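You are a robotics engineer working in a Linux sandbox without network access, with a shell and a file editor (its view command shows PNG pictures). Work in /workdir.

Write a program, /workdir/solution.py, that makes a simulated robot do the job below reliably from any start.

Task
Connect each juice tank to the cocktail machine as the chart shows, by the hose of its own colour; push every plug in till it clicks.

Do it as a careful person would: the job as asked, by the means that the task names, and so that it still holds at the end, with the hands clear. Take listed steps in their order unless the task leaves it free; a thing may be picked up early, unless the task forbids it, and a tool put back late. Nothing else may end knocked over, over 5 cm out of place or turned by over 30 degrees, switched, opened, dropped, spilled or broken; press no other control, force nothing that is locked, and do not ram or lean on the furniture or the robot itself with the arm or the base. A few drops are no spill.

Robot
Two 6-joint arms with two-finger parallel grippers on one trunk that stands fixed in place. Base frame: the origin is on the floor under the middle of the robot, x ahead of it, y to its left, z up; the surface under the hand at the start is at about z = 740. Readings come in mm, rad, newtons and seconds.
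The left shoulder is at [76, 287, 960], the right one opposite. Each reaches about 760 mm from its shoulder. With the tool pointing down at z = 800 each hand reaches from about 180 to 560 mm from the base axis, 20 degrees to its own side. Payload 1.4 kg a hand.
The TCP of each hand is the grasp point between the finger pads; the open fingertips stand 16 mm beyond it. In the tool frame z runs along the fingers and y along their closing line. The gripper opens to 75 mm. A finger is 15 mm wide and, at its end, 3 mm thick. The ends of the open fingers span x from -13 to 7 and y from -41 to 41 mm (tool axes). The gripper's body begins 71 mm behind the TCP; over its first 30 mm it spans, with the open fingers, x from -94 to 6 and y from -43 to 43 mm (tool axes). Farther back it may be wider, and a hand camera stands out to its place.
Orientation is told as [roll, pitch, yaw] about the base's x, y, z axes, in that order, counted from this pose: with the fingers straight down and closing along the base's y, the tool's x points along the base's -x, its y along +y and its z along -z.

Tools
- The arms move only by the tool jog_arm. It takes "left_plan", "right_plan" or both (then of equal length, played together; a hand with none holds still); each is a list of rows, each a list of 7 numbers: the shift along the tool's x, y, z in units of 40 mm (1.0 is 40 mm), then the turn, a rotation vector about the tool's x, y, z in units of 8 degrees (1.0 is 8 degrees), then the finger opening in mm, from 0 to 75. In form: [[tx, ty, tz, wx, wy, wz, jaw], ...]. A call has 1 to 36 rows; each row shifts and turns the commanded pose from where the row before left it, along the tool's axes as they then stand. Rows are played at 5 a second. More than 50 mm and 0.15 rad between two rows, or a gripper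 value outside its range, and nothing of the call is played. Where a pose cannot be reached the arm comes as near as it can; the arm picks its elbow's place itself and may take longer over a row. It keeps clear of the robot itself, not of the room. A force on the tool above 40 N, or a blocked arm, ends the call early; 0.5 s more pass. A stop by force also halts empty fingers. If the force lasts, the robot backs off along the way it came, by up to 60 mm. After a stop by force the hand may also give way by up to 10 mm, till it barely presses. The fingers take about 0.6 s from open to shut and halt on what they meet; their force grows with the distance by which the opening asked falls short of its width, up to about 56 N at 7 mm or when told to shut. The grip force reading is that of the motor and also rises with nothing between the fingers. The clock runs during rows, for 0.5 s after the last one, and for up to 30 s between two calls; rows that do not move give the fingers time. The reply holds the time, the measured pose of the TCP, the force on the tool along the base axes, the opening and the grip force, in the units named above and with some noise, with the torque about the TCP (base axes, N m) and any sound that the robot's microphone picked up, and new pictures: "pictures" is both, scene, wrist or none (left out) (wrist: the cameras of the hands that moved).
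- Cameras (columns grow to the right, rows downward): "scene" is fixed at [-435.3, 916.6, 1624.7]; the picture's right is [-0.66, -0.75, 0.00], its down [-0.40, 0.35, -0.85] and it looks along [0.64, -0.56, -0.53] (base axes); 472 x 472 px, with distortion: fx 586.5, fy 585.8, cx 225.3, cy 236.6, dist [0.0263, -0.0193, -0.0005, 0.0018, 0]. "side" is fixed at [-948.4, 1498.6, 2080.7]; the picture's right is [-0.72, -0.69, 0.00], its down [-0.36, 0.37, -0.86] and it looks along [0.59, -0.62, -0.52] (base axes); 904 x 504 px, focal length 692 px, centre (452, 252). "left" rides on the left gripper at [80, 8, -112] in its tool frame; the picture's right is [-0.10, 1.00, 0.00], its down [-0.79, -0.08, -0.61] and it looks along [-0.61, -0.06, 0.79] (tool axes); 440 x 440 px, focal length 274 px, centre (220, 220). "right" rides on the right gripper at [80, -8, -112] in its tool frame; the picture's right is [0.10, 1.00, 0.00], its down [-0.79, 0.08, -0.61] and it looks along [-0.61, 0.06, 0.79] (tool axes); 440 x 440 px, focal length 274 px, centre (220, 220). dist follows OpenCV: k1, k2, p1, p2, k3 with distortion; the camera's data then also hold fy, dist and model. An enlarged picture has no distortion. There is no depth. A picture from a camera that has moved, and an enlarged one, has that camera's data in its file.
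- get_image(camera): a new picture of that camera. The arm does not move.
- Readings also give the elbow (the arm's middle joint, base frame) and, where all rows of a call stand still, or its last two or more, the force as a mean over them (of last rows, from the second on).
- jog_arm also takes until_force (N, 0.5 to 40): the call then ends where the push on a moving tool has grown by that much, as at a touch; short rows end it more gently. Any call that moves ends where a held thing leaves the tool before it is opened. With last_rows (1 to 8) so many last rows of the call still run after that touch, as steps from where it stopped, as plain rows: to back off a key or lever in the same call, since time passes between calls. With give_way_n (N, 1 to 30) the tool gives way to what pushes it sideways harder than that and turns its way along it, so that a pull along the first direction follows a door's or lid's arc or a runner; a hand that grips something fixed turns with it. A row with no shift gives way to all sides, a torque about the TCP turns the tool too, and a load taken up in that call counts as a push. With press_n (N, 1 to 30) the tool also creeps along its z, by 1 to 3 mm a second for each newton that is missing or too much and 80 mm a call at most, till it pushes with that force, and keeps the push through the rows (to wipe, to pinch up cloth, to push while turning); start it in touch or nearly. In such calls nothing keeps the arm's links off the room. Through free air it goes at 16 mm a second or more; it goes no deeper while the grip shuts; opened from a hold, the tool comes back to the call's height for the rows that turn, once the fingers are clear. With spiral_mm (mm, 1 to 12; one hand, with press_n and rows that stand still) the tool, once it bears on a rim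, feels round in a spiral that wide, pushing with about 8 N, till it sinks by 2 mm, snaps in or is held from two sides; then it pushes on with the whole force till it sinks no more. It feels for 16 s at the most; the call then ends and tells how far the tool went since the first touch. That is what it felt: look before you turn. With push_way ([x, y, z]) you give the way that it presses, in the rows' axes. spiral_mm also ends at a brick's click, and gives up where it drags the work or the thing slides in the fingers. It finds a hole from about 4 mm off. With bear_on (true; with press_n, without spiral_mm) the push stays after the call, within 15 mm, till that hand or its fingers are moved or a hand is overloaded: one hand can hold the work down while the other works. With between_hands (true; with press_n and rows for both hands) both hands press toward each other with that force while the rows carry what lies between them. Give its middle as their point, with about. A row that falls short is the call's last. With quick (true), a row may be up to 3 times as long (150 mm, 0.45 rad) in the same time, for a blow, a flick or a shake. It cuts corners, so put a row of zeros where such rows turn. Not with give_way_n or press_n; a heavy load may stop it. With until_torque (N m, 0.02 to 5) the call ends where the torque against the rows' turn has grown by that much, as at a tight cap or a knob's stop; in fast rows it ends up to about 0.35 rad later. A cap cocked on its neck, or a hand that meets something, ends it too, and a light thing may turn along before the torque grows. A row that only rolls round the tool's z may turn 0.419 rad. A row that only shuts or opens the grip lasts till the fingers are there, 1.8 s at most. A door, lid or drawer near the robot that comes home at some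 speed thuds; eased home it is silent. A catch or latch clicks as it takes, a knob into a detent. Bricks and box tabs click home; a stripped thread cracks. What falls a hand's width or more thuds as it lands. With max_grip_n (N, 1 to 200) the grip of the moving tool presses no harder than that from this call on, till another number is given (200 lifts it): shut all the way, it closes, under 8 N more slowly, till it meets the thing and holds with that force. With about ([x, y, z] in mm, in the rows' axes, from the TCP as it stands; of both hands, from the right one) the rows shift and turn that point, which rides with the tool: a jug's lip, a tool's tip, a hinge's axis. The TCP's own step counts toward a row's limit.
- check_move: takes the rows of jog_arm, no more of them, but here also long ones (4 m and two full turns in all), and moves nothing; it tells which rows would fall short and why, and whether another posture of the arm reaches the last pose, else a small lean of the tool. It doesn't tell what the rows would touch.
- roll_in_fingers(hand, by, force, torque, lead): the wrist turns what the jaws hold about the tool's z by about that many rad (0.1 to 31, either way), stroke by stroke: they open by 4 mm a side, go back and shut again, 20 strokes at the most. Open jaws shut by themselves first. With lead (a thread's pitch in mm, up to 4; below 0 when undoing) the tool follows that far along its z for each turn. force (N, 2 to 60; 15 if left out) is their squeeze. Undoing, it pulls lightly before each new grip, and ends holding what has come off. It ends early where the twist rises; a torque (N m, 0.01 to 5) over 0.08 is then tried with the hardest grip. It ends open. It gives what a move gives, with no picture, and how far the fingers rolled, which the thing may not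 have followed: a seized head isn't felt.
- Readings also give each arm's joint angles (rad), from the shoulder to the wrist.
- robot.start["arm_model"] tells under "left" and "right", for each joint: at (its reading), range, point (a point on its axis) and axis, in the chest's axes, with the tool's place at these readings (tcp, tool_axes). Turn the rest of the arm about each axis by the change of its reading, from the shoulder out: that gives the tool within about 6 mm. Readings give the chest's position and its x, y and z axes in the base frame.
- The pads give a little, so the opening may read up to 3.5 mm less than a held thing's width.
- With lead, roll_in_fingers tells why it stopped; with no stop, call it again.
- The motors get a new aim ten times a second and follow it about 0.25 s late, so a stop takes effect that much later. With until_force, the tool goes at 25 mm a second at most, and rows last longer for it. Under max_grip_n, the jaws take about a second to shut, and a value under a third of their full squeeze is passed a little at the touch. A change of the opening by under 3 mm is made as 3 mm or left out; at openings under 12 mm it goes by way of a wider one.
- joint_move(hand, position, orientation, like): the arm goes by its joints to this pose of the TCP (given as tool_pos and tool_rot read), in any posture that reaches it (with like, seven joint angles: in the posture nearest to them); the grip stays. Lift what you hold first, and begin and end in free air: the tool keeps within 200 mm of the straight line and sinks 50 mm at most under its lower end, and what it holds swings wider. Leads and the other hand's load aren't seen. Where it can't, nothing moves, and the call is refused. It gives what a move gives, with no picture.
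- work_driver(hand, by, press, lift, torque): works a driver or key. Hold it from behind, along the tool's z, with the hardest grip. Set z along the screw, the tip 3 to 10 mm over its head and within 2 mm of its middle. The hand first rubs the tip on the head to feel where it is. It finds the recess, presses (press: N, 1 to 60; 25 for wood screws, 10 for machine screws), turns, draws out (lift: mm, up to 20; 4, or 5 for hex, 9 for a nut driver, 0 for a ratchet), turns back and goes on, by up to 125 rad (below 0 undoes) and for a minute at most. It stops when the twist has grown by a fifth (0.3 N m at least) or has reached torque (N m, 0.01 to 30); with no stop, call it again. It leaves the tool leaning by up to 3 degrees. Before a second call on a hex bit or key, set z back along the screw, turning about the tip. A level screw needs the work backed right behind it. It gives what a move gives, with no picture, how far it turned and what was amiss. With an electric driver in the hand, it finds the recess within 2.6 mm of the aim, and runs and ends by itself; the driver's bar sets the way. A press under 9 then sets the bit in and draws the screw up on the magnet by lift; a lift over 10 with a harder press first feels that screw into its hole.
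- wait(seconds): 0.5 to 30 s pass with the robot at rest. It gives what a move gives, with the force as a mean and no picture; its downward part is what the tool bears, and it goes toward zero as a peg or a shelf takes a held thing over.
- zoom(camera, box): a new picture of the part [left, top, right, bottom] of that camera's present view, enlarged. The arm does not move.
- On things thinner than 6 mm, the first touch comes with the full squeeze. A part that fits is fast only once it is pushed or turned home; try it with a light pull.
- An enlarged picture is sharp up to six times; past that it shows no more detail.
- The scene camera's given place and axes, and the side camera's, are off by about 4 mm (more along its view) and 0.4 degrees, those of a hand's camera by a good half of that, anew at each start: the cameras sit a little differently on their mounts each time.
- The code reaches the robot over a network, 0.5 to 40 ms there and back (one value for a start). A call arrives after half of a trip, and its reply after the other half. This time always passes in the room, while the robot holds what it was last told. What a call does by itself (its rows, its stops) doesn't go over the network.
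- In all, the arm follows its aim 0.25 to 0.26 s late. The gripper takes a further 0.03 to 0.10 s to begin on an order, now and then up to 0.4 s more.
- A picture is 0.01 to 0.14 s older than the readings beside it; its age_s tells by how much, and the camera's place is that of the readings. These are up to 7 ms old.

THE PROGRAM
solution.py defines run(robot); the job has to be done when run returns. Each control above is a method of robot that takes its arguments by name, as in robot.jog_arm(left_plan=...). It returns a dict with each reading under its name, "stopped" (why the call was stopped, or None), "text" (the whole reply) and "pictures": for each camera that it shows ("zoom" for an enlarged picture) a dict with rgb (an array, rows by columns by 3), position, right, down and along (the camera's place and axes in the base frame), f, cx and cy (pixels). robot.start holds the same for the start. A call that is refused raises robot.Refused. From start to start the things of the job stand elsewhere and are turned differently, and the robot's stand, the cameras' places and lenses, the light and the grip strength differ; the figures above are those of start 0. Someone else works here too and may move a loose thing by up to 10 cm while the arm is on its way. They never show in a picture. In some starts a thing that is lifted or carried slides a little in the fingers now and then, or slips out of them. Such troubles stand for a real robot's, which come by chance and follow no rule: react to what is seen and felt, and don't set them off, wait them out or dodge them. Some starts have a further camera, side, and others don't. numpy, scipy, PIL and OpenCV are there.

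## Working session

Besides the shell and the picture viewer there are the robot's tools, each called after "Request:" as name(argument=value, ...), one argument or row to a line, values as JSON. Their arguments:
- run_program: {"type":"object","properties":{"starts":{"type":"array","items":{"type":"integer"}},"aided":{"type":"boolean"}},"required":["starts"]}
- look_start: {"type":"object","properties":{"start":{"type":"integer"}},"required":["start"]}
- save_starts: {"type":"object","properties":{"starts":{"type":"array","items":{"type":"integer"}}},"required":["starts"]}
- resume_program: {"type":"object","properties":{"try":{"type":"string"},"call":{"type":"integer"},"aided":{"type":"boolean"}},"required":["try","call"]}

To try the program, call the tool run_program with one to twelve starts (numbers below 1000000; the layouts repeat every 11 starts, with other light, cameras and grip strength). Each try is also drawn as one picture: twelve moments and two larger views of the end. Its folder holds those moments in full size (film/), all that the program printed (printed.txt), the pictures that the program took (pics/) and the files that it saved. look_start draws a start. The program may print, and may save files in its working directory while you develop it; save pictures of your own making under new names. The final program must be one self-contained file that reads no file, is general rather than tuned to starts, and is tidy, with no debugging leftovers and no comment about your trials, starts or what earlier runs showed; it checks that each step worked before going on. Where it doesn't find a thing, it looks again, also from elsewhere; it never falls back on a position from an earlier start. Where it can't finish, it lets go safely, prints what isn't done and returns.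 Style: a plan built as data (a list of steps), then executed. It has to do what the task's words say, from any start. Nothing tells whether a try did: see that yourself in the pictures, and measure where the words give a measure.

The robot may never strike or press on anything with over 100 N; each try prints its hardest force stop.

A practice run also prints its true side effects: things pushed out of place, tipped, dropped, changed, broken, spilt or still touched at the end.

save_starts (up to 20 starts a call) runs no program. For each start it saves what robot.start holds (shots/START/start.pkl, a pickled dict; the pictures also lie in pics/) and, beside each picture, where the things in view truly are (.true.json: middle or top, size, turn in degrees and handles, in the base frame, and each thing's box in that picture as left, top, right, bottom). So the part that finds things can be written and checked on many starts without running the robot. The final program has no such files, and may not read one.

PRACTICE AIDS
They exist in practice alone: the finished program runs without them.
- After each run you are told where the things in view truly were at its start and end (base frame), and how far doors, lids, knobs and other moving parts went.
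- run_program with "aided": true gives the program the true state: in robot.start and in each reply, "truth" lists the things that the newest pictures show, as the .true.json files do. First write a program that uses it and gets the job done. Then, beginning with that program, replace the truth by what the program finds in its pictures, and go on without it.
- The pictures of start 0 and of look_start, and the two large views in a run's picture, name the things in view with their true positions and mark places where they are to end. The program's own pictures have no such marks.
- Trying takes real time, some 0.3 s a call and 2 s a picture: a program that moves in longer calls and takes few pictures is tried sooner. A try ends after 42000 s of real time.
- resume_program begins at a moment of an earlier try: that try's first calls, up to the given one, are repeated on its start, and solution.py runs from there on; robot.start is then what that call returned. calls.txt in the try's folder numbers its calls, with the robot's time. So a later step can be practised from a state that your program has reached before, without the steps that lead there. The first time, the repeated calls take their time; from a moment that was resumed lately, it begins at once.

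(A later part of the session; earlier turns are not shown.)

```bash
cd /workdir; cat src/07_arm.py; cat src/dbg.py
```

```text
# ---------------------------------------------------------------- the arms

def find_fingertip(brightness, expected):
    """The pixel of a finger's dark point against the table, near the expected one, or None."""
    steps = np.arange(-24, 24.1, 0.5)
    pixels = expected + np.stack(np.meshgrid(steps, steps), -1)
    patch = sample(brightness, pixels)
    table, finger = np.median(patch[:16]), np.percentile(patch[-16:], 20)
    labels = cv2.connectedComponents((patch < (table + finger) / 2).astype(np.uint8))[1]
    foot = labels[-16:].ravel()
    dark = labels == np.bincount(foot, foot > 0).argmax()
    top = dark.any(1).argmax()
    if finger > 0.75 * table or not 2 < top < 74 or not 18 < dark[top + 20].sum() < 36:
        return None
    return pixels[top, 0] + [np.nonzero(dark[top:top + 3])[1].mean() / 2, -0.25]


def clears_machine(pose):
    """Whether the hand is clear of the machine and the tanks in this pose."""
    x, y, z = carry(pose, HAND_CORNERS).T
    return ((x < -2) | (z > np.where(np.abs(y) < 140, 90, 175))).all()


class Kinematics:
    """Where the tool and the camera are for given joint readings, learned from pictures.

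    What is learned: the robot's stand (0-5), the joints' offsets (6-11), their sag (12-15) and
    the camera's turn on its mount (16-18).
    """

    def __init__(self, start, side):
        model, chest = start["arm_model"][side], np.array(start["chest position"])
        self.rest = np.array(model["at"])[JOINTS]
        self.limits = np.array(model["range"])[JOINTS]
        self.axes = unit(np.array(model["axis"])[JOINTS])
        self.points = np.array(model["point"])[JOINTS] + chest
        self.tool = frame(model["tcp"] + chest,
                          Rotation.from_matrix(np.array(model["tool_axes"]).T).as_matrix())
        picture = start["pictures"][side]
        axes = np.array([picture[key] for key in ("right", "down", "along")]).T
        camera = frame(picture["position"], Rotation.from_matrix(axes).as_matrix())
        self.mount = self.given_mount = np.linalg.inv(self.tool) @ camera
        self.forget()

    def forget(self):
        self.learned = np.zeros(19)
        self.doubt = np.diag(np.r_[30, 45, 3, np.radians([0.3, 0.3, 4] + [2.0] * 5 + [3.0]),
                                   0.01, 0.01, 0.01, 0.01, np.radians([0.4] * 3)] ** 2)
        self.local = np.eye(4)

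    def chain(self, joints):
        """The tool's pose as the robot reads it, and the joints' axes and points."""
        link, axes, points = np.eye(4), [], []
        for axis, point, angle in zip(self.axes, self.points, joints - self.rest):
            axes.append(link[:3, :3] @ axis)
            points.append(carry(link, point))
            rotation = turn(axis * angle)
            link = link @ frame(point - rotation @ point, rotation)
        return link @ self.tool, np.array(axes), np.array(points)

    def modelled(self, joints, learned):
        tool, axes, points = self.chain(joints)
        weight = np.cross(carry(tool, (-40, 0, -120)) - points, (0, 0, -1)) / 250
        sag = np.r_[0, learned[12:16], 0] * (weight * axes).sum(1)
        machine = frame((470, 0, 740)) @ twist(learned[:6])
        return np.linalg.inv(machine) @ self.chain(joints + learned[6:12] + sag)[0]

    def pose(self, joints):
        return self.local @ self.modelled(joints, self.learned)

    def camera(self, joints, learned):
        return self.modelled(joints, learned) @ self.mount @ frame(axes=turn(learned[16:]))

    def eye(self):
        """The camera's frame in the tool's."""
        return self.mount @ frame(axes=turn(self.learned[16:]))

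    def find_mount(self, views, opening):
        """Learns where the camera sits, from the open fingers' tips in pictures of the table."""
        tips = (FINGERTIP + [0, opening / 2, 0]) * [[1, 1, 1], [1, -1, 1]]
        tips, view = carry(np.linalg.inv(self.given_mount), tips), views[0]
        stack = np.sort([view.grey + view.chroma for view in views], axis=0)
        for brightness in stack[[-2, -1, len(stack) // 2]]:
            seen = [find_fingertip(brightness, pixel) for pixel in view.pixels(tips)]
            if any(pixel is None for pixel in seen):
                continue
            gaps, jacobian = slopes(lambda x: (view.pixels(tips - x) - seen).ravel(), np.zeros(3))
            error = -np.linalg.lstsq(jacobian, gaps, rcond=None)[0]
            print("  mount", error, gaps + jacobian @ error)  # DBG
            if np.abs(gaps + jacobian @ error).max() < 1.0 and np.abs(error).max() < 14:
                self.mount = self.given_mount @ frame(error)
                return True
        return False

    def correct(self, view, joints):
        """Finds the pose of a new picture and learns from it; tells whether that worked."""
        view.pose = guess = self.camera(joints, self.learned)
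        jacobian = slopes(lambda p: between(guess, self.camera(joints, p)), self.learned)[1]
        slack = spread(1.0, 0.25)
        information = locate(view, jacobian @ self.doubt @ jacobian.T + slack)
        if information is None:
            view.pose = self.local @ guess
            return False
        noise = slack + np.linalg.inv(information + np.linalg.inv(spread(100, 30)))
        learned = self.learned
        for _ in range(2):
            gap, jacobian = slopes(lambda p: between(view.pose, self.camera(joints, p)), learned)
            gain = self.doubt @ jacobian.T @ np.linalg.inv(jacobian @ self.doubt @ jacobian.T + noise)
            learned = self.learned - gain @ (gap + jacobian @ (self.learned - learned))
        self.learned, self.doubt = learned, self.doubt - gain @ jacobian @ self.doubt
        self.local = view.pose @ np.linalg.inv(self.camera(joints, learned))
        view.surprise = between(guess, view.pose)  # DBG
        return True

    def joints_at(self, tool, joints):
        """The joint angles, close to these, that belong to a pose as the robot reads it."""
        for _ in range(4):
            joints = joints + np.linalg.solve(self.jacobian(joints), between(self.chain(joints)[0], tool))
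        return joints

    def solve(self, target, joints):
        """The readings at which the tool has the target pose, or None if out of reach."""
        scale = np.r_[1, 1, 1, 200, 200, 200]
        for _ in range(40):
            gap = between(self.pose(joints), target) * scale
            if np.abs(gap).max() < 0.02:
                inside = (joints > self.limits[:, 0] + 0.04) & (joints < self.limits[:, 1] - 0.04)
                return joints if inside.all() else None
            jacobian = self.jacobian(joints) * scale[:, None]
            step = np.linalg.solve(jacobian.T @ jacobian + np.eye(6), jacobian.T @ gap)
            joints = joints + step * min(1, 0.3 / np.abs(step).max())
        return None

    def jacobian(self, joints):
        """The tool's twist, in its own axes, for each joint's turn."""
        tool, axes, points = self.chain(joints)
        return np.c_[np.cross(axes, tool[:3, 3] - points) @ tool[:3, :3], axes @ tool[:3, :3]].T


class Arm:
    """One arm with its gripper and its camera."""

    def __init__(self, robot, side):
        self.robot, self.side, self.sign = robot, side, 1 if side == "left" else -1
        self.kinematics = Kinematics(robot.start, side)
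        self.take(robot.start)
        self.aim = self.tool  # the commanded pose, in the robot's own terms
        self.lead = np.zeros(6)  # by how much each joint is commanded beyond its goal
        self.jaw = WIDE
        self.offsets = [np.array([0.0, 0.6])]  # where, in y and z, seated plugs seemed off their sockets

    def reading(self, name):
        return self.reply[f"{self.side}_{name}"]

    def take(self, reply):
        """Notes the readings of a reply; the tool's pose is told more finely than the joints."""
        self.reply = reply
        axes = Rotation.from_euler("xyz", self.reading("tool_rot")).as_matrix() @ TOOL_DOWN
        self.tool = frame(self.reading("tool_pos"), axes)
        rough = np.array(self.reading("joint angles"))[JOINTS]
        self.joints = self.kinematics.joints_at(self.tool, rough)

    @property
    def pose(self):
        return self.kinematics.pose(self.joints)

    @property
    def force(self):
        """The force on the tool."""
        return np.array(self.reply.get(f"{self.side}_mean force", self.reading("contact_force")))

    def mirrored(self, position, yaw, pitch):
        """This hand's version of a pose that is told for the left one."""
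        return hand_pose(np.multiply(position, (1, self.sign, 1)), self.sign * yaw, pitch)

    def joints_for(self, pose, near=None):
        joints = self.kinematics.solve(pose, self.joints if near is None else near)
        if joints is None:
            raise Trouble(f"the {self.side} arm can't reach {pose[:3, 3].round()}")
        return joints

    def path_through(self, poses):
        path = [self.joints]
        for pose in poses:
            path.append(self.joints_for(pose, path[-1]))
        return path

    def rows_for(self, path, step):
        """Rows that lead the commanded pose through these joint angles in straight lines."""
        rows, here = [], self.aim
        for joints, stride in zip(path, np.broadcast_to(step, len(path))):
            aim = self.kinematics.chain(joints)[0]
            whole = between(here, aim)
            count = int(max(np.linalg.norm(whole[:3]), 330 * np.linalg.norm(whole[3:])) / stride) + 1
            poses = [here @ twist(whole * i / count) for i in range(count + 1)]
            for part in map(between, poses, poses[1:]):
                rows.append([*part[:3] / 40, *np.degrees(part[3:]) / 8, self.jaw])
            here = aim
        return np.array(rows).tolist()

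    def still(self, count):
        return [[0, 0, 0, 0, 0, 0, self.jaw]] * count

    def play(self, rows):
        self.take(self.robot.jog_arm(**{f"{self.side}_plan": rows}))
        note("jog", self, rows=rows)  # DBG

    def steer(self, path, step, rest=1):
        """Plays the commanded pose through these joint angles; tells whether nothing stopped it."""
        rows = self.rows_for(path, step) + self.still(rest)
        self.aim = self.kinematics.chain(path[-1])[0]
        self.heard = ""
        for first in range(0, len(rows), 36):
            self.play(rows[first:first + 36])
            self.heard += str(self.reply.get("heard", ""))
            if self.reply["stopped"] or "out of reach" in self.reply["text"]:
                print("   STOP", self.reply["stopped"], self.reply["text"].split("\n")[-1])  # DBG
                self.relax()
                return False
        return True

    def relax(self):
        """Makes the pose at which the arm stands its commanded pose."""
        self.aim = self.tool
        with suppress(self.robot.Refused):
            self.take(self.robot.joint_move(hand=self.side, position=self.reading("tool_pos"),
                                            orientation=self.reading("tool_rot"),
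                                            like=self.reading("joint angles")))
        note("relax", self)  # DBG

    def reaches(self, *poses):
        """Whether the arm could go through these poses, clear of the machine and of itself."""
        try:
            rows = self.rows_for(self.path_through(poses)[1:], 150)
        except Trouble:
            return False
        return all(map(clears_machine, poses)) and "every row is in reach" in \
            self.robot.check_move(**{f"{self.side}_plan": rows})["text"]

    def move(self, *poses, step=30.0):
        """Goes through the poses, aiming beyond each by what the joints trail."""
        path = np.array(self.path_through(poses))
        leads = FRICTION * np.clip(np.diff(path, axis=0) / 0.005, -1, 1)
        self.lead = leads[-1]
        if not self.steer(path[1:] + leads, step, 2):
            raise Trouble(f"the {self.side} arm was stopped on its way")

    def glide(self, pose, run_up, point, tolerance):
        """Brings a point of the tool exactly to its place in a pose.

        The joints stick in small steps, but a longer stroke ends alike each time: so the stroke
        from run_up away is repeated, each time aimed off by what the last one missed.
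        """
        _, far, goal = self.path_through([shifted(pose, *run_up), pose])
        slack = FRICTION * np.sign(goal - far)
        self.lead = slack.copy()
        for gain in (0.9, 0.7, 0.6, 0.6, 0.5, 0.5):
            if not self.steer([far - slack, far + self.lead, goal + self.lead], [20, 20, 5]):
                raise Trouble(f"the {self.side} arm was stopped near its goal")
            miss = carry(self.pose, point) - carry(pose, point)
            note("miss", miss=miss)  # DBG
            if (np.abs(miss) < tolerance).all() or np.linalg.norm(miss) > 15:
                break
            self.lead += self.joints_for(shifted(pose, *-gain * miss), goal) - goal
        if (np.abs(miss) > 2.5 * np.array(tolerance)).any():
            raise Trouble(f"the {self.side} hand is held off its goal by {miss.round()} mm")

    def go_on(self, pose, step):
        """Continues the last stroke to this pose."""
        if not self.steer([self.joints_for(pose) + self.lead], step):
            raise Trouble(f"the {self.side} arm was stopped at {self.pose[:3, 3].round()}")

    def push(self, pose, point, force, most):
        """In this pose, presses a point of the tool on with a force, by loading each soft joint."""
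        own = pose[:3, :3].T @ force
        torques = self.kinematics.jacobian(self.joints).T @ np.r_[own, np.cross(point, own)]
        goal, load = self.joints_for(pose) + self.lead, torques / STIFFNESS
        while np.abs(goal + load - self.joints).max() > most and np.abs(load).max() > 0.01:
            load *= 0.99
        return self.steer([goal + load], 25 if most <= MOST_LEAD else 45, 3)

    def set_jaw(self, width):
        self.jaw = float(width)
        self.play(self.still(3))

    def rise(self, height=110.0):
        """Draws the empty hand up, a little backward at first."""
        pose = self.pose
        if pose[2, 3] < height - 15:
            back = shifted(pose, *(pose[:3, 2] * [-15, -15, -40]))
            up = shifted(back, z=height - back[2, 3])
            straight = shifted(pose, z=height - pose[2, 3])
            self.move(*([back, up] if self.reaches(back, up) else [straight]), step=20)

    def let_go(self):
        self.set_jaw(max(self.jaw, OPEN))
        with suppress(Trouble):
            self.rise()

    def photograph(self):
        """A picture of the hand camera at rest, with the fingers marked in it."""
        self.take(self.robot.wait(seconds=0.5))
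        picture = self.robot.get_image(camera=self.side)["pictures"][self.side]
        view = View(picture, pose=self.pose @ self.kinematics.eye())
        self.hide_fingers(view)
        note("look", self, view=view, picture=picture)  # DBG
        return view

    def look(self, hidden=()):
        """A picture whose pose is corrected by the machine's front, where that shows.

        Plugs with the frames in hidden may stand between the camera and the machine.
        """
        view = self.photograph()
        fingers = view.hidden.copy()
        for plug in hidden:
            view.hide(carry(np.linalg.inv(view.pose) @ plug, PLUG_HULL))
        view.located = self.kinematics.correct(view, self.joints)
        LOG[-1].update(cam=view.pose, located=view.located, pose=self.pose)  # DBG
        view.hidden = fingers
        return view

    def zoom(self, view, point, times):
        """An enlarged picture round a point, from the pose of the view just taken."""
        half = view.size / times / 2
        middle = np.clip(view.project(point) + 0.5, half, view.size - half)
        box = np.r_[middle - half, middle + half].round().astype(int).tolist()
        picture = self.robot.zoom(camera=self.side, box=box)["pictures"]["zoom"]
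        close = View(picture, view.white, view.pose)
        self.hide_fingers(close)
        note("zoom", self, view=close, picture=picture)  # DBG
        return close

    def hide_fingers(self, view):
        inverse, gap = np.linalg.inv(self.kinematics.eye()), self.reading("opening") / 2
        for sign in (1, -1):
            corners = [(x, sign * (gap + y), z) for x, y, z in
                       [(-12, -0.3, 16), (7, 0.5, 16.5), (7, 4.5, 16.5), (10, -0.3, -5),
                        (10, -0.3, -71), (10, 27, -71), (-50, -0.3, -71), (-50, 27, -71)]]
            view.hide(carry(inverse, corners))
        view.hide(carry(inverse, [(x, y, z) for x in (10, -90) for y in (-60, 60)
                                  for z in (-62, -100)]))


import pickle, time, os
LOG=[]; T0=time.time()
import builtins,sys
_F=[]
def print(*a):
    if not _F: return builtins.print(*a)
    builtins.print(*a,file=_F[0],flush=True)
    if str(a[0]).startswith(('Not done','FAILED')): builtins.print(*a)
np.set_printoptions(suppress=True,linewidth=170,precision=2)
def note(tag,arm=None,**kw):
    d=dict(tag=tag,wall=time.time()-T0,**kw)
    if arm is not None:
        d.update(side=arm.side,reply={k:v for k,v in arm.reply.items() if k!='pictures'},aim=arm.aim.copy(),pose=arm.pose,joints=arm.joints,jaw=arm.jaw,learned=arm.kinematics.learned.copy(),eye=arm.kinematics.eye(),n=getattr(arm.robot,'_n',None))
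    if 'view' in d:
        v=d.pop('view'); d['cam']=v.pose.copy(); d['white']=v.white; d['located']=getattr(v,'located',None); d['surprise']=getattr(v,'surprise',None)
        if not hasattr(v,'marks'): v.marks=[]
        d['_view']=v; d['hidden']=np.packbits(v.hidden>0)
    LOG.append(d)
    for e in [e for e in LOG if '_view' in e][:-6]: e['marks']=e.pop('_view').marks
def dump():
    for e in LOG:
        if '_view' in e: e['marks']=e.pop('_view').marks
    pickle.dump(LOG,open('log.pkl','wb'))
def run(robot):
    LOG.append(dict(tag='start',start=robot.start)); _F.append(open('dbg.txt','w'))
    try: main(robot)
    finally: dump(); print('wall',round(time.time()-T0))
def show(tag,a,*extra):
    p=a.pose; r=a.reply
    print(tag,'n%d'%a.robot._n,p[:3,3].round(1),'p%.0f'%np.degrees(np.arctan2(np.hypot(p[0,2],p[1,2]),-p[2,2])),'F',a.force.round(0),'o',a.reading('opening'),*[e.round(1) if hasattr(e,'round') else e for e in extra])
```

```bash
cd /workdir; cat src/04_machine.py src/05_plugs.py; cat dev/lv.py dev/s.sh
```

```text
# ---------------------------------------------------------------- the machine's front

def circle(count):
    """Unit vectors all round the x axis."""
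    angles = np.linspace(0, 2 * np.pi, count, endpoint=False)
    return np.c_[np.zeros(count), np.cos(angles), np.sin(angles)]


def front_outline(_eye):
    """The rings round the sockets and the rim of the light panel."""
    points, sides, names = [], [], []
    for socket, radius, port in zip(SOCKETS, RING_RADIUS, IS_PORT):
        points += list(socket + radius * circle(24))
        sides += list(-circle(24) if port else circle(24))
        names += ["grey" if port else "chroma"] * 24
    for y in np.linspace(-125, 125, 30):
        points += [(0, y, PANEL_TOP), (0, y, PANEL_BOTTOM)]
        sides += [(0, 0, 1), (0, 0, -1)]
    for z in np.linspace(15, 68, 8):
        points += [(0, PANEL_HALF, z), (0, -PANEL_HALF, z)]
        sides += [(0, 1, 0), (0, -1, 0)]
    names += ["grey"] * (len(points) - len(names))
    return np.array(points), np.cross([1, 0, 0], sides), np.array(sides), np.array(names)


def oval_blobs(mask):
    """The middles and axes of the parts of a mask whose outer rim is an ellipse."""
    contours, links = cv2.findContours(mask.astype(np.uint8), cv2.RETR_CCOMP, cv2.CHAIN_APPROX_NONE)
    for contour, link in zip(contours, links[0] if contours else []):
        if link[3] >= 0 or not 18 <= len(contour) <= 200:
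            continue
        middle, (a, b), angle = cv2.fitEllipseDirect(contour)
        if min(a, b) < max(5, 0.35 * max(a, b)):
            continue
        axes = turn([0, 0, np.radians(angle)])[:2, :2] * [a / 2, b / 2]
        radii = np.linalg.norm((contour[:, 0] - middle) @ np.linalg.inv(axes).T, axis=1)
        if np.abs(radii - 1).max() * min(a, b) / 2 < 1.4:
            yield np.array(middle), axes


def find_rings(view):
    """Things that look like a socket's ring, as (pixel, radius in pixels, whether a port's)."""
    rings, around = [], circle(8)[:, 1:]
    for middle, axes in oval_blobs(view.coloured):
        band = np.median(sample(view.chroma, middle + 0.7 * around @ axes.T))
        if sample(view.chroma, middle[None])[0] < 0.5 * band:
            rings.append((middle, np.linalg.norm(axes, 2), False))
    panel = cv2.morphologyEx(cv2.blur(view.grey, (3, 3)), cv2.MORPH_CLOSE, np.ones((41, 41)))
    for middle, axes in oval_blobs((view.grey < 0.66 * panel) & ~view.coloured):
        if sample(view.chroma, middle + 1.3 * around @ axes.T).max() < 0.3:
            rings.append((middle, np.linalg.norm(axes, 2), True))
    return rings


def match_rings(view, place, covariance):
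    """The correction x of a rough camera pose under which most rings lie on sockets, or None."""
    rings = find_rings(view)
    sizes = view.f * RING_RADIUS / np.maximum(carry(place(np.zeros(6)), SOCKETS)[:, 2], 5.0)
    pairs = [(r, s) for r, (_, radius, port) in enumerate(rings) for s in range(12)
             if port == IS_PORT[s] and 0.6 < radius / sizes[s] < 1.5]
    prior, results = np.linalg.inv(covariance), []
    for seed in pairs:
        matched, x = [seed], np.zeros(6)
        while True:
            seen, sockets = np.array([rings[r][0] for r, _ in matched]), [s for _, s in matched]
            for _ in range(2):
                pixels, jacobian = slopes(lambda y: view.pixels(carry(place(y), SOCKETS)), x)
                rows = jacobian[sockets].reshape(-1, 6)
                left = np.linalg.inv(prior + rows.T @ rows)
                step = left @ (rows.T @ (seen - pixels[sockets]).ravel() - prior @ x)
                x, pixels = x + step, pixels + jacobian @ step
            gates = np.linalg.inv(jacobian @ left @ jacobian.transpose(0, 2, 1) + np.eye(2))
            options = [((rings[r][0] - pixels[s]) @ gates[s] @ (rings[r][0] - pixels[s]), r, s)
                       for r, s in pairs if all(r != a and s != b for a, b in matched)]
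            if not options or min(options)[0] > 12 or x @ prior @ x > 40:
                break
            matched.append(min(options)[1:])
        if len(matched) >= 5 and len({IS_PORT[s] for s in sockets}) == 2:
            results.append((len(matched) - x @ prior @ x / 10, x))
    return max(results, key=lambda result: result[0])[1] if results else None


def locate(view, covariance):
    """Corrects view.pose by the machine's front; returns the information gained, or None."""
    guess = view.pose

    def place(x):
        return np.linalg.inv(guess @ twist(x))

    rough = np.sqrt(covariance[:3, :3].trace()) > 9
    start = match_rings(view, place, covariance) if rough else np.zeros(6)
    if start is None:
        return None
    x, information, shown, fits = fit_outline(view, place, front_outline, covariance,
                                              (7, 4, 2.5, 2), start)
    if fits.sum() < max(18, 0.3 * shown.sum()):
        return None
    view.pose = guess @ twist(x)
    return information


# ---------------------------------------------------------------- plugs

AHEAD = np.array([1.0, 0.0, 0.0])
NOSE = NOSE_END * AHEAD
PLUG_HULL = np.vstack([along * AHEAD + radius * circle(12) for along, radius in
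                       [(BODY_HALF, 9.7), (-BODY_HALF, 9.7), (-40, 5)]])


def plug_outline(colour, flanks=True):
    """The outline of a plug's coloured body: its flanks and the rims of its two ends."""

    def outline(eye):
        distance = max(np.hypot(eye[1], eye[2]), 1e-3)
        near = eye * [0, 1, 1] / distance
        aside = np.cross(AHEAD, near)
        parts = []
        stations = [(s, 8.35) for s in (11.5, 9, -9.5, -12)] + [(s, 7.5) for s in (5, 2, -1, -4)]
        for along, radius in stations if flanks and distance > 30 else []:
            lean = radius / distance
            for sign in (1, -1):
                out = near * lean + sign * aside * np.sqrt(1 - lean ** 2)
                parts.append((along * AHEAD + radius * out, AHEAD, out))
        for end in (1, -1):
            facing = eye[0] * end > BODY_HALF
            steep = distance > 0.8 * abs(eye[0])
            angles = ([-72, -60, 60, 72] if steep else [-75, -60, -45, -30, 30, 45, 60, 75]) \
                if facing else np.linspace(-56, 56, 9)
            for angle in np.radians(angles):
                out = (-near if facing else near) * np.cos(angle) + aside * np.sin(angle)
                parts.append((end * BODY_HALF * AHEAD + 8.05 * out, np.cross(AHEAD, out), end * AHEAD))
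        return (*map(np.array, zip(*parts)), np.full(len(parts), colour))

    return outline


def plug_pose(base, x):
    """A plug's frame, shifted by x[:3] and swung about its own y and z by x[3:]."""
    return base @ twist(np.r_[x[:3], 0, x[3:]])


def plug_marks(view, middles, directions, along, across, toward):
    """The pixels of marks on plugs: along the axis, across it and toward the camera, in mm."""
    sight = view.pose[:3, 3] - middles
    aside = unit(np.cross(directions, sight))
    near = np.cross(aside, directions)
    grid = np.array([(a, b, toward) for a in along for b in across])
    axes = np.stack([directions, aside, near], -2)
    return view.project(middles[..., None, :] + grid @ axes)


def plug_likeness(view, colour, middles, directions):
    """How well the colour fills the bodies of plugs that lie so, and how well it ends there."""
    mask = view.mask(colour).astype(np.float32)

    def share(*marks):
        return sample(mask, plug_marks(view, middles, directions, *marks)).mean(-1)

    body = share(np.linspace(-12, 12, 9), (-6, -3, 0, 3, 6), 0)
    flanks = share(np.linspace(-11, 11, 6), (-10.5, 10.5), 0)
    ends = share((20, 23, 26), (-2, 2), 4) + share((-17, -20, -23), (-3, 0, 3), 5.5)
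    return body - 0.25 * flanks - 0.25 * ends


def nose_evidence(view, colour, pose):
    """Above zero if the plug points the way its frame does: nose ahead, hose behind."""
    mask, evidence = view.mask(colour).astype(np.float32), 0.0
    for sign in (1, -1):
        def marks(*where):
            return plug_marks(view, pose[:3, 3], sign * pose[:3, 0], *where)

        shaft = sample(view.grey, marks(np.arange(17, 28, 0.5), (-1.5, 0, 1.5), 3.8)).reshape(-1, 3).mean(1)
        ring = max(min(shaft[:i].max(), shaft[i:].max()) - shaft[i] for i in range(7, 16))
        hose = sample(mask, marks((-27, -29, -31, -33), np.arange(-4, 5), 2)).reshape(4, -1).max(1).mean()
        evidence += sign * (min(2 * ring, 1.0) + 0.8 * hose)
    return evidence


def fit_plug(view, colour, guess, doubt, reaches):
    """The pose of a plug near a guess, and the share of its outline that fits."""
    inverse = np.linalg.inv(view.pose)
    covariance = np.diag(np.r_[doubt[:3], np.radians(doubt[3:])] ** 2)
    x, _, shown, fits = fit_outline(view, lambda x: inverse @ plug_pose(guess, x),
                                    plug_outline(colour), covariance, reaches)
    return plug_pose(guess, x), fits.sum() / max(shown.sum(), 0.7 * len(shown))


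def find_plugs(view, colour):
    """The plugs of a colour that lie on the table, as (pose, how sure, from 0 to 1)."""
    mask = cv2.morphologyEx(view.mask(colour).astype(np.uint8), cv2.MORPH_CLOSE, np.ones((3, 3)))
    thickness = cv2.distanceTransform(mask, cv2.DIST_L2, 5)
    pixels = np.argwhere(thickness > 2.5)[:, ::-1].astype(float)
    if not len(pixels):
        return []
    places = view.at_height(pixels, BODY_RADIUS)
    scale = view.f / np.maximum((places - view.pose[:3, 3]) @ view.pose[:3, 2], 1)
    width = sample(thickness, pixels) / scale
    places = places[(width > 5.2) & (width < 16) & (places[:, 0] < -8) & (places[:, 0] > -300)
                    & (np.abs(places[:, 1]) < 600) & (scale > 0.55)]
    if not len(places):
        return []
    places = np.unique((places / [1.5, 1.5, 0.5]).round(), axis=0) * [1.5, 1.5, 0.5]
    yaws = np.arange(0, 360, 8)
    directions = np.array([heading(yaw)[:, 0] for yaw in yaws])
    middles, directions = np.broadcast_arrays(places[:, None], directions[None])
    scores = plug_likeness(view, colour, middles, directions)
    plugs = []
    while scores.max() > 0.6 and len(plugs) < 6:
        i, j = np.unravel_index(scores.argmax(), scores.shape)
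        reach = 3.0 * view.f / np.linalg.norm(places[i] - view.pose[:3, 3])
        pose, fit = fit_plug(view, colour, frame(places[i], heading(yaws[j])), (4, 4, 1.0, 3, 12),
                             (max(reach, 3), max(reach / 2, 2.5), 2))
        evidence = nose_evidence(view, colour, pose)
        if evidence < 0:
            pose = pose @ frame(axes=heading(180))
        scores[np.linalg.norm(places - places[i], axis=1) < 9] = 0
        if fit > 0.5 and all(np.linalg.norm(pose[:3, 3] - other[:3, 3]) > 13 for other, _ in plugs):
            plugs.append((pose, fit * min(1.0, 0.5 + abs(evidence))))
            scores[np.linalg.norm(places - pose[:3, 3], axis=1) < 12] = 0
    return sorted(plugs, key=lambda plug: -plug[1])


import sys,pickle,glob,cv2,numpy as np
sys.path.insert(0,'/workdir/dev')
from mont import mont
def load(run):
    d=sorted(glob.glob(f'/workdir/runs/{run}*' if '_' not in run else f'/workdir/runs/{run.replace("_","_start")}'))[-1]; return pickle.load(open(d+'/log.pkl','rb'))
def draw(e,scale=1,marks=True):
    im=e['picture']['rgb'][...,::-1].copy(); im=cv2.resize(im,None,fx=scale,fy=scale,interpolation=cv2.INTER_CUBIC)
    if marks:
        if 'hidden' in e and marks>1:
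            h=np.unpackbits(e['hidden']).reshape(e['picture']['rgb'].shape[:2]); h=cv2.resize(h,im.shape[1::-1],interpolation=0)
            cv2.drawContours(im,cv2.findContours(h,1,1)[0],-1,(255,0,255),1)
        for px,ok in e.get('marks',[]):
            for (x,y),o in zip(px,ok): cv2.circle(im,(int((x+.5)*scale*16-8),int((y+.5)*scale*16-8)),12,(255,255,0) if o else (255,0,255),-1,cv2.LINE_AA,4)
    im=im[::-1,::-1].copy(); cv2.putText(im,f"{e.get('i','')} {e['tag']} n{e.get('n')}",(3,14),0,.5,(0,255,255),1)
    return im
if __name__=='__main__':
    L=load(sys.argv[1])
    for i,e in enumerate(L): e['i']=i
    P=[e for e in L if 'picture' in e]
    cols,size,marks=map(int,sys.argv[2:5])
    sel=eval(sys.argv[5]) if len(sys.argv)>5 else P
    if isinstance(sel[0],int): sel=[L[i] for i in sel]
    mont([draw(e,size/440,marks) for e in sel],'/workdir/tmp/a.png',cols,size)
#!/bin/bash
# compact view of a dbg.txt: s.sh file from to
sed -n "${2:-1},${3:-9999}p" $1 | grep -v "^  shut\|^  touch\|^  aimed\|^  push 8\|^  push 15\|^  tanks\|^  chart" | sed "s/[(),']//g; s/  */ /g; s/\[ /[/g; s/ \]/]/g; s/ 1\.0\b/ ./g" | cut -c1-${4:-150}
```

```bash
cd /workdir; ls runs | tail -30; ls runs/016_start5 runs/016_start5/film; head -c 9000 runs/016_start5/dbg.txt
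```

```text
002_start9
003_start2
003_start3
003_start9
004_start2
004_start9
005_start5
006_start9
007_start9
008_start9
009_start9
010_start9
011_start9
012_start9
013_start5
014_start1
014_start4
015_start22
015_start23
015_start24
015_start25
015_start26
015_start27
015_start28
015_start29
015_start30
015_start31
015_start32
016_start2
016_start5
runs/016_start5:
calls.txt
dbg.txt
film
film.png
log.pkl
pics
printed.txt
solution.py

runs/016_start5/film:
00_0s.png
01_81s.png
02_132s.png
03_256s.png
04_495s.png
05_695s.png
06_952s.png
07_1174s.png
08_1604s.png
09_2194s.png
10_2436s.png
11_2703s.png
STEP learn ['right'] call 1
  mount [-1.39 -2.39 -4.73] [ 0.03 -0.31 -0.03  0.3 ]
STEP learn ['left'] call 22
  mount [-1.58 -0.04 -5.63] [ 0.04  0.51 -0.05 -0.53]
STEP read_chart [] call 43
  tanks [1. 1. 1. 1. 1. 1.]
  chart ['green', 'red', 'orange', 'yellow', 'blue', 'purple'] [1 3 4 2 5 6] [0.92 0.97 0.97 0.95 0.96 0.97] [0.31 0.53 0.07 0.52 0.72 0.63]
STEP connect ['orange', 6] call 46
Trying again: the left arm can't reach [-90. -22. 160.].
Trying again: the left arm can't reach [-90. -22. 160.].
Trying again: the left arm can't reach [-90. -22. 160.].
Trying again: the left arm can't reach [-90. -22. 160.].
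Trying again: the left arm can't reach [-90. -22. 160.].
Trying again: the left arm can't reach [-90. -22. 160.].
Trying again: the left arm can't reach [-90. -22. 160.].
Trying again: the left arm can't reach [-90. -22. 160.].
Trying again: the left arm can't reach [-90. -22. 160.].
Trying again: the left arm can't reach [-90. -22. 160.].
Trying again: the left arm can't reach [-90. -22. 160.].
Trying again: the left arm can't reach [-90. -22. 160.].
FAILED the orange plug isn't home in its port
STEP connect ['orange', 2] call 58
  scan 190 True [('g', -88, 349, 6, 0.9), ('r', -72, 247, 16, 1.0), ('r', -74, 302, 16, 1.0), ('o', -74, 107, -11, 1.0), ('o', -68, 154, -15, 1.0), ('y', -93, 12, -16, 1.0)]
  shift yellow [-92.93  12.  ] -16 to [-95. -60.]
  hover [-93.5   12.63   9.33] -17 1 0.88 True hand -16 46 [-1.9  -0.   13.64]
  down n71 [-104.6   13.4   17.4] p46 F [-0.  0.  2.] o 27.0 [-0.6 -2.5 -0.2] 0.6
  shut n72 [-104.8   13.4   16.9] p46 F [-1. -0.  2.] o 15.5
  laid n73 [-107.   -58.8   17.3] p46 F [-0.  1.  0.] o 15.5
  scan 190 True [('g', -88, 349, 5, 0.9), ('r', -72, 247, 17, 1.0), ('r', -74, 302, 16, 1.0), ('o', -74, 107, -11, 1.0), ('o', -68, 154, -14, 1.0)]
  scan 130 True [('r', -72, 247, 16, 1.0), ('r', -74, 302, 16, 1.0), ('o', -74, 107, -11, 1.0), ('o', -68, 154, -14, 1.0), ('y', -97, -59, -9, 1.0), ('y', -107, -91, 1, 0.5)]
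  hover [-68.19 154.1    8.65] -14 1 0.91 True hand -14 46 [-1.88 -0.   13.66]
  down n96 [-77.9 155.6  17. ] p45 F [-1.  1.  1.] o 26.8 [-1.3 -1.   0.6] 0.5
  shut n97 [-76.9 155.2  17.2] p45 F [-1.  1.  2.] o 16.0
  held [-1.1   0.35  0.35  0.   -1.38  0.13] 0.69 True [0.8  0.13 0.69]
  aimed n108 [-41.7 189.4  49.1] p43 F [-3.  0. -0.] o 16.0 [-5.3 -0.3  0.2]
  touch n109 [-35.9 190.5  49.4] p43 F [-3.  1.  1.] o 16.0 [0.5 0.8 0.3]
  push 8 n110 [-27.  191.1  50.6] p43 F [-11.   1.   1.] o 16.0 [9.4 1.6 1.8] 
  push 15 n111 [-23.8 192.   51.5] p43 F [-18.   2.   2.] o 16.0 [12.7  2.4  3. ] 
  push 26 n112 [-21.  192.4  53. ] p44 F [-25.   2.   1.] o 15.5 [15.5  2.8  4.8] 
   STOP stopped in row 4 (left hand): the arm was blocked; the commanded pose is now the measured one stopped in row 4 (left hand): the arm was blocked; the commanded pose is now the measured one
  push 36 n114 [-23.5 190.5  49.3] p43 F [-0.  0.  1.] o 15.8 [13.   0.7  0.8] snap
  eased n116 [-23.7 190.2  49.2] p43 F [ 0.  0. -0.] o 15.8 [12.8  0.3  0.7]
  scan 190 True [('g', -88, 349, 7, 0.5), ('r', -81, 328, 29, 1.0), ('r', -45, 286, 34, 1.0), ('o', -26, 96, -10, 0.9)]
  gap 2 0.9 [3.08 0.22 0.06] 0.59 True
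STEP connect ['yellow', 4] call 123
  scan 68 True [('o', -29, 97, -13, 1.0), ('y', -107, -91, 2, 1.0), ('y', -97, -59, -9, 1.0), ('b', -46, -158, -7, 1.0)]
  shift blue [ -45.88 -158.42] -7 to [ -65.   -230.42]
  hover [ -46.45 -158.13    8.96] -8 1 0.85 True hand -7 46 [-1.91  0.   13.63]
  down n137 [ -57.4 -156.5   16.7] p45 F [0. 1. 2.] o 27.0 [-0.2 -0.  -0.2] 0.3
  shut n138 [ -56.9 -156.2   17. ] p45 F [-0.  1.  2.] o 15.5
  laid n139 [ -66.7 -230.1   30.4] p49 F [-2. -1.  9.] o 15.5
  scan 68 True [('r', -46, 287, 30, 0.9), ('o', -29, 97, -13, 1.0), ('y', -107, -92, 2, 1.0), ('y', -97, -60, -9, 1.0)]
  scan -76 True [('o', -29, 97, -14, 1.0), ('y', -107, -91, 1, 1.0), ('y', -97, -59, -9, 1.0), ('b', -70, -245, -18, 1.0), ('b', -84, -220, 14, 1.0)]
  hover [-97.76 -58.92   8.74] -9 0 0.91 True hand -9 46 [-1.99  0.   13.56]
  down n160 [-107.   -59.    18.2] p47 F [-0.  2.  2.] o 26.8 [-2.7 -1.5  0.2] 1.8
  shut n161 [-107.   -59.3   18.4] p47 F [-1.  3.  2.] o 15.5
  held [-0.98 -0.    0.22  0.   -1.62  0.4 ] 0.61 True [-0.36 -0.43 -0.95]
  aimed n171 [-41.2  67.3  50.2] p45 F [-2.  2.  1.] o 15.5 [-5.3 -0.2  0.5]
  touch n172 [-34.5  67.1  50.4] p45 F [-2.  2.  2.] o 15.5 [ 1.4 -0.5  0.9]
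  push 8 n173 [-25.4  68.5  50.9] p46 F [-11.   2.   1.] o 15.5 [10.6  1.3  1.6] 
  push 15 n174 [-20.5  69.4  51.5] p46 F [-20.   4.   2.] o 15.5 [15.5  2.1  2.5] 
  push 26 n175 [-15.6  70.5  52.5] p47 F [-25.   2.  -0.] o 15.5 [20.5  3.4  3.9] snap
  eased n177 [-21.9  67.5  49.6] p46 F [-1. -0.  2.] o 15.5 [14.  -0.3  0.3]
  scan 68 True [('o', -29, 97, -13, 1.0), ('y', -77, -64, -37, 1.0)]
  gap 4 0.82 [0.25 0.46 0.12] 1.0 True
STEP connect ['yellow', 9] call 184
  scan -190 True [('y', -77, -63, -38, 1.0), ('b', -70, -242, -20, 1.0), ('b', -84, -219, 11, 0.8), ('p', -100, -365, -3, 1.0), ('p', -91, -309, -4, 0.9)]
  shift blue [ -83.62 -218.58] 11 to [ -80.   -230.58]
  hover [ -81.78 -218.14    8.57] 12 -4 0.73 True hand 11 46 [-1.96  0.   13.58]
  down n198 [ -89.7 -214.4   18.2] p46 F [0. 1. 4.] o 27.0 [-4.2 -0.2  1.7] 1.8
  shut n199 [ -88.8 -214.9   18.9] p47 F [0. 0. 3.] o 15.2
  laid n200 [ -85.3 -229.    19.4] p47 F [ 0. -0. -1.] o 15.2
  scan -190 True [('y', -77, -63, -37, 1.0), ('b', -80, -238, -1, 1.0), ('b', -76, -268, -38, 1.0), ('p', -91, -309, -4, 1.0), ('p', -100, -365, -4, 0.9)]
  scan -63 True [('o', -30, 97, -13, 0.7), ('y', -77, -64, -37, 1.0), ('b', -79, -239, 0, 1.0)]
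  hover [-77.26 -63.47   9.04] -37 1 0.91 True hand -37 46 [-1.96 -0.   13.58]
  down n216 [-86.6 -56.6  16.9] p46 F [0. 0. 2.] o 27.0 [-0.  -0.2 -0.6] 0.5
  shut n217 [-86.2 -56.4  17. ] p46 F [0. 0. 1.] o 15.5
  held [-0.68  0.02  0.8   0.   -1.2   0.5 ] 0.61 True [ 0.86 -0.33 -0.09]
  aimed n231 [ -44.  -189.9   48.9] p44 F [-3.  0.  1.] o 15.5 [-5.3  0.2  0.8]
  touch n232 [ -37.2 -190.6   48.3] p44 F [-3.  1.  2.] o 15.5 [ 1.5 -0.4  0.3]
  push 8 n233 [ -28.3 -192.    49.8] p45 F [-9.  1. -1.] o 15.5 [10.5 -2.1  2.2] 
  push 15 n234 [ -24.6 -192.8   50.8] p45 F [-18.   1.   2.] o 15.5 [14.1 -3.   3.2] 
  push 26 n235 [ -18.3 -193.2   52.4] p46 F [-22.   3.  -0.] o 15.5 [20.5 -3.6  5.4] snap
  eased n237 [ -24.2 -190.8   48.2] p45 F [ 0.  0. -0.] o 15.5 [14.5 -0.8  0.4]
  scan -190 True [('b', -80, -238, -1, 1.0), ('b', -76, -269, -37, 1.0), ('p', -91, -309, -4, 1.0), ('p', -100, -365, -4, 0.9)]
  gap 9 0.85 [3.15 0.5  0.07] 0.48 True
STEP connect ['red', 5] call 244
  scan 22 True [('o', -29, 97, -13, 1.0)]
  shift orange [-29.38  97.03] -13 to [-95.   307.03]
  hover [-30.01  96.9    8.65] -12 1 0.94 True hand -13 46 [-31.8    0.    43.85]
  down n257 [-80.9 105.9  19.1] p46 F [-0.  2.  2.] o 27.0 [-3.6 -2.2 -0.8] 3.1
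  shut n258 [-78.7 104.4  20.6] p47 F [-1.  2.  2.] o 5.5
  laid n259 [-151.   307.7   19.9] p46 F [0. 0. 3.] o 5.5
  scan 22 True []
  scan 287 True [('g', -89, 359, 10, 0.9), ('g', -94, 409, 5, 0.9), ('r', -56, 290, 44, 0.9), ('r', -68, 305, 30, 0.8), ('o', -93, 281, 78, 0.7)]
  hover [-54.49 290.49   8.48] 43 -4 0.73 True hand 44 46 [-1.93 -0.   13.61]
  down n276 [-56.6 278.1  19.3] p46 F [-2.  1.  2.] o 27.2 [-2.9 -2.1 -1.2] 2.9
  shut n277 [-56.4 278.1  19.1] p46 F [-2.  1.  2.] o 15.5
  held [ 0.62  0.29  0.91 -0.    4.1   0.27] 0.64 True [1.01 0.21 0.54]
  aimed n287 [-43.5  22.5  50.3] p50 F [-2.  2.  1.] o 15.5 [-4.2  0.4  1.1]
  touch n288 [-36.2  21.2  50.1] p51 F [-3.  2.  1.] o 15.5 [ 3.2 -1.1  1.2]
  push 8 n289 [-29.3  24.4  50.7] p51 F [-9.  3.  0.] o 15.5 [10.1  2.1  1.9] 
  push 15 n290 [-22.5  25.2  51. ] p51 F [-17.   5.   1.] o 15.5 [16.9  3.2  2.5] 
  push 26 n291 [-19.6  26.6  51.7] p52 F [-26.   5.   2.] o 15.5 [19.8  4.9  3.3] 
  push 36 n292 [-14.1  27.9  51.5] p53 F [-33.   3.   3.] o 15.5 [25.5  6.6  3.8] snap
  eased n294 [-21.7  22.8  48.8] p52 F [-3.  0.  2.] o 15.5 [17.8  0.5  0.5]
  scan 22 True []
  gap 5 0.81 [0.24 0.39 0.11] 1.0 True
STEP connect ['red', 1] call 301
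  scan 270 True [('g', -89, 359, 10, 1.0), ('g', -93, 409, 6, 1.0), ('r', -108, 236, 56, 1.0), ('o', -84, 241, 81, 0.9)]
  shift orange [-83.99 241.08] 81 to [-95.   307.08]
  hover [-83.82 241.74   8.85] 79 1 0.55 True hand 66 46 [-2.02  0.   13.53]
  down n312 [-80.  228.6  19.5] p45 F [-3.  1.  4.] o 36.0 [-1.9 -3.3 -2.4] 3.1
  shut n313 [-78.7 228.1  18.9] p45 F [-2.  0.  2.] o 15.8
  laid n315 [-106.6  305.9   21. ] p46 F [-1. -1.  3.] o 15.8
  scan 270 True [('g', -89, 358, 10, 1.0), ('g', -94, 409, 6, 0.9), ('r', -117, 229, 63, 1.0), ('o', -81, 265, 78, 1.0)]
  shift orange [-80.83 265.47] 78 to [-95.   307.47]
  hover [-81.37 265.45   8.6 ] 78 2 0.61 True hand 78 46 [-1.96 -0.   13.58]
  down n329 [-76.5 252.9  18. ] p45 F [-2.  1.  2.] o 27.5 [-1.  -2.9 -1.2] 1.6
  shut n330 [-76.9 253.   17.8] p45 F [-3.  2.  2.] o 15.5
  laid n332 [-109.2  306.6   18.3] p46 F [-0. -1.  2.] o 15.5
  scan 
```

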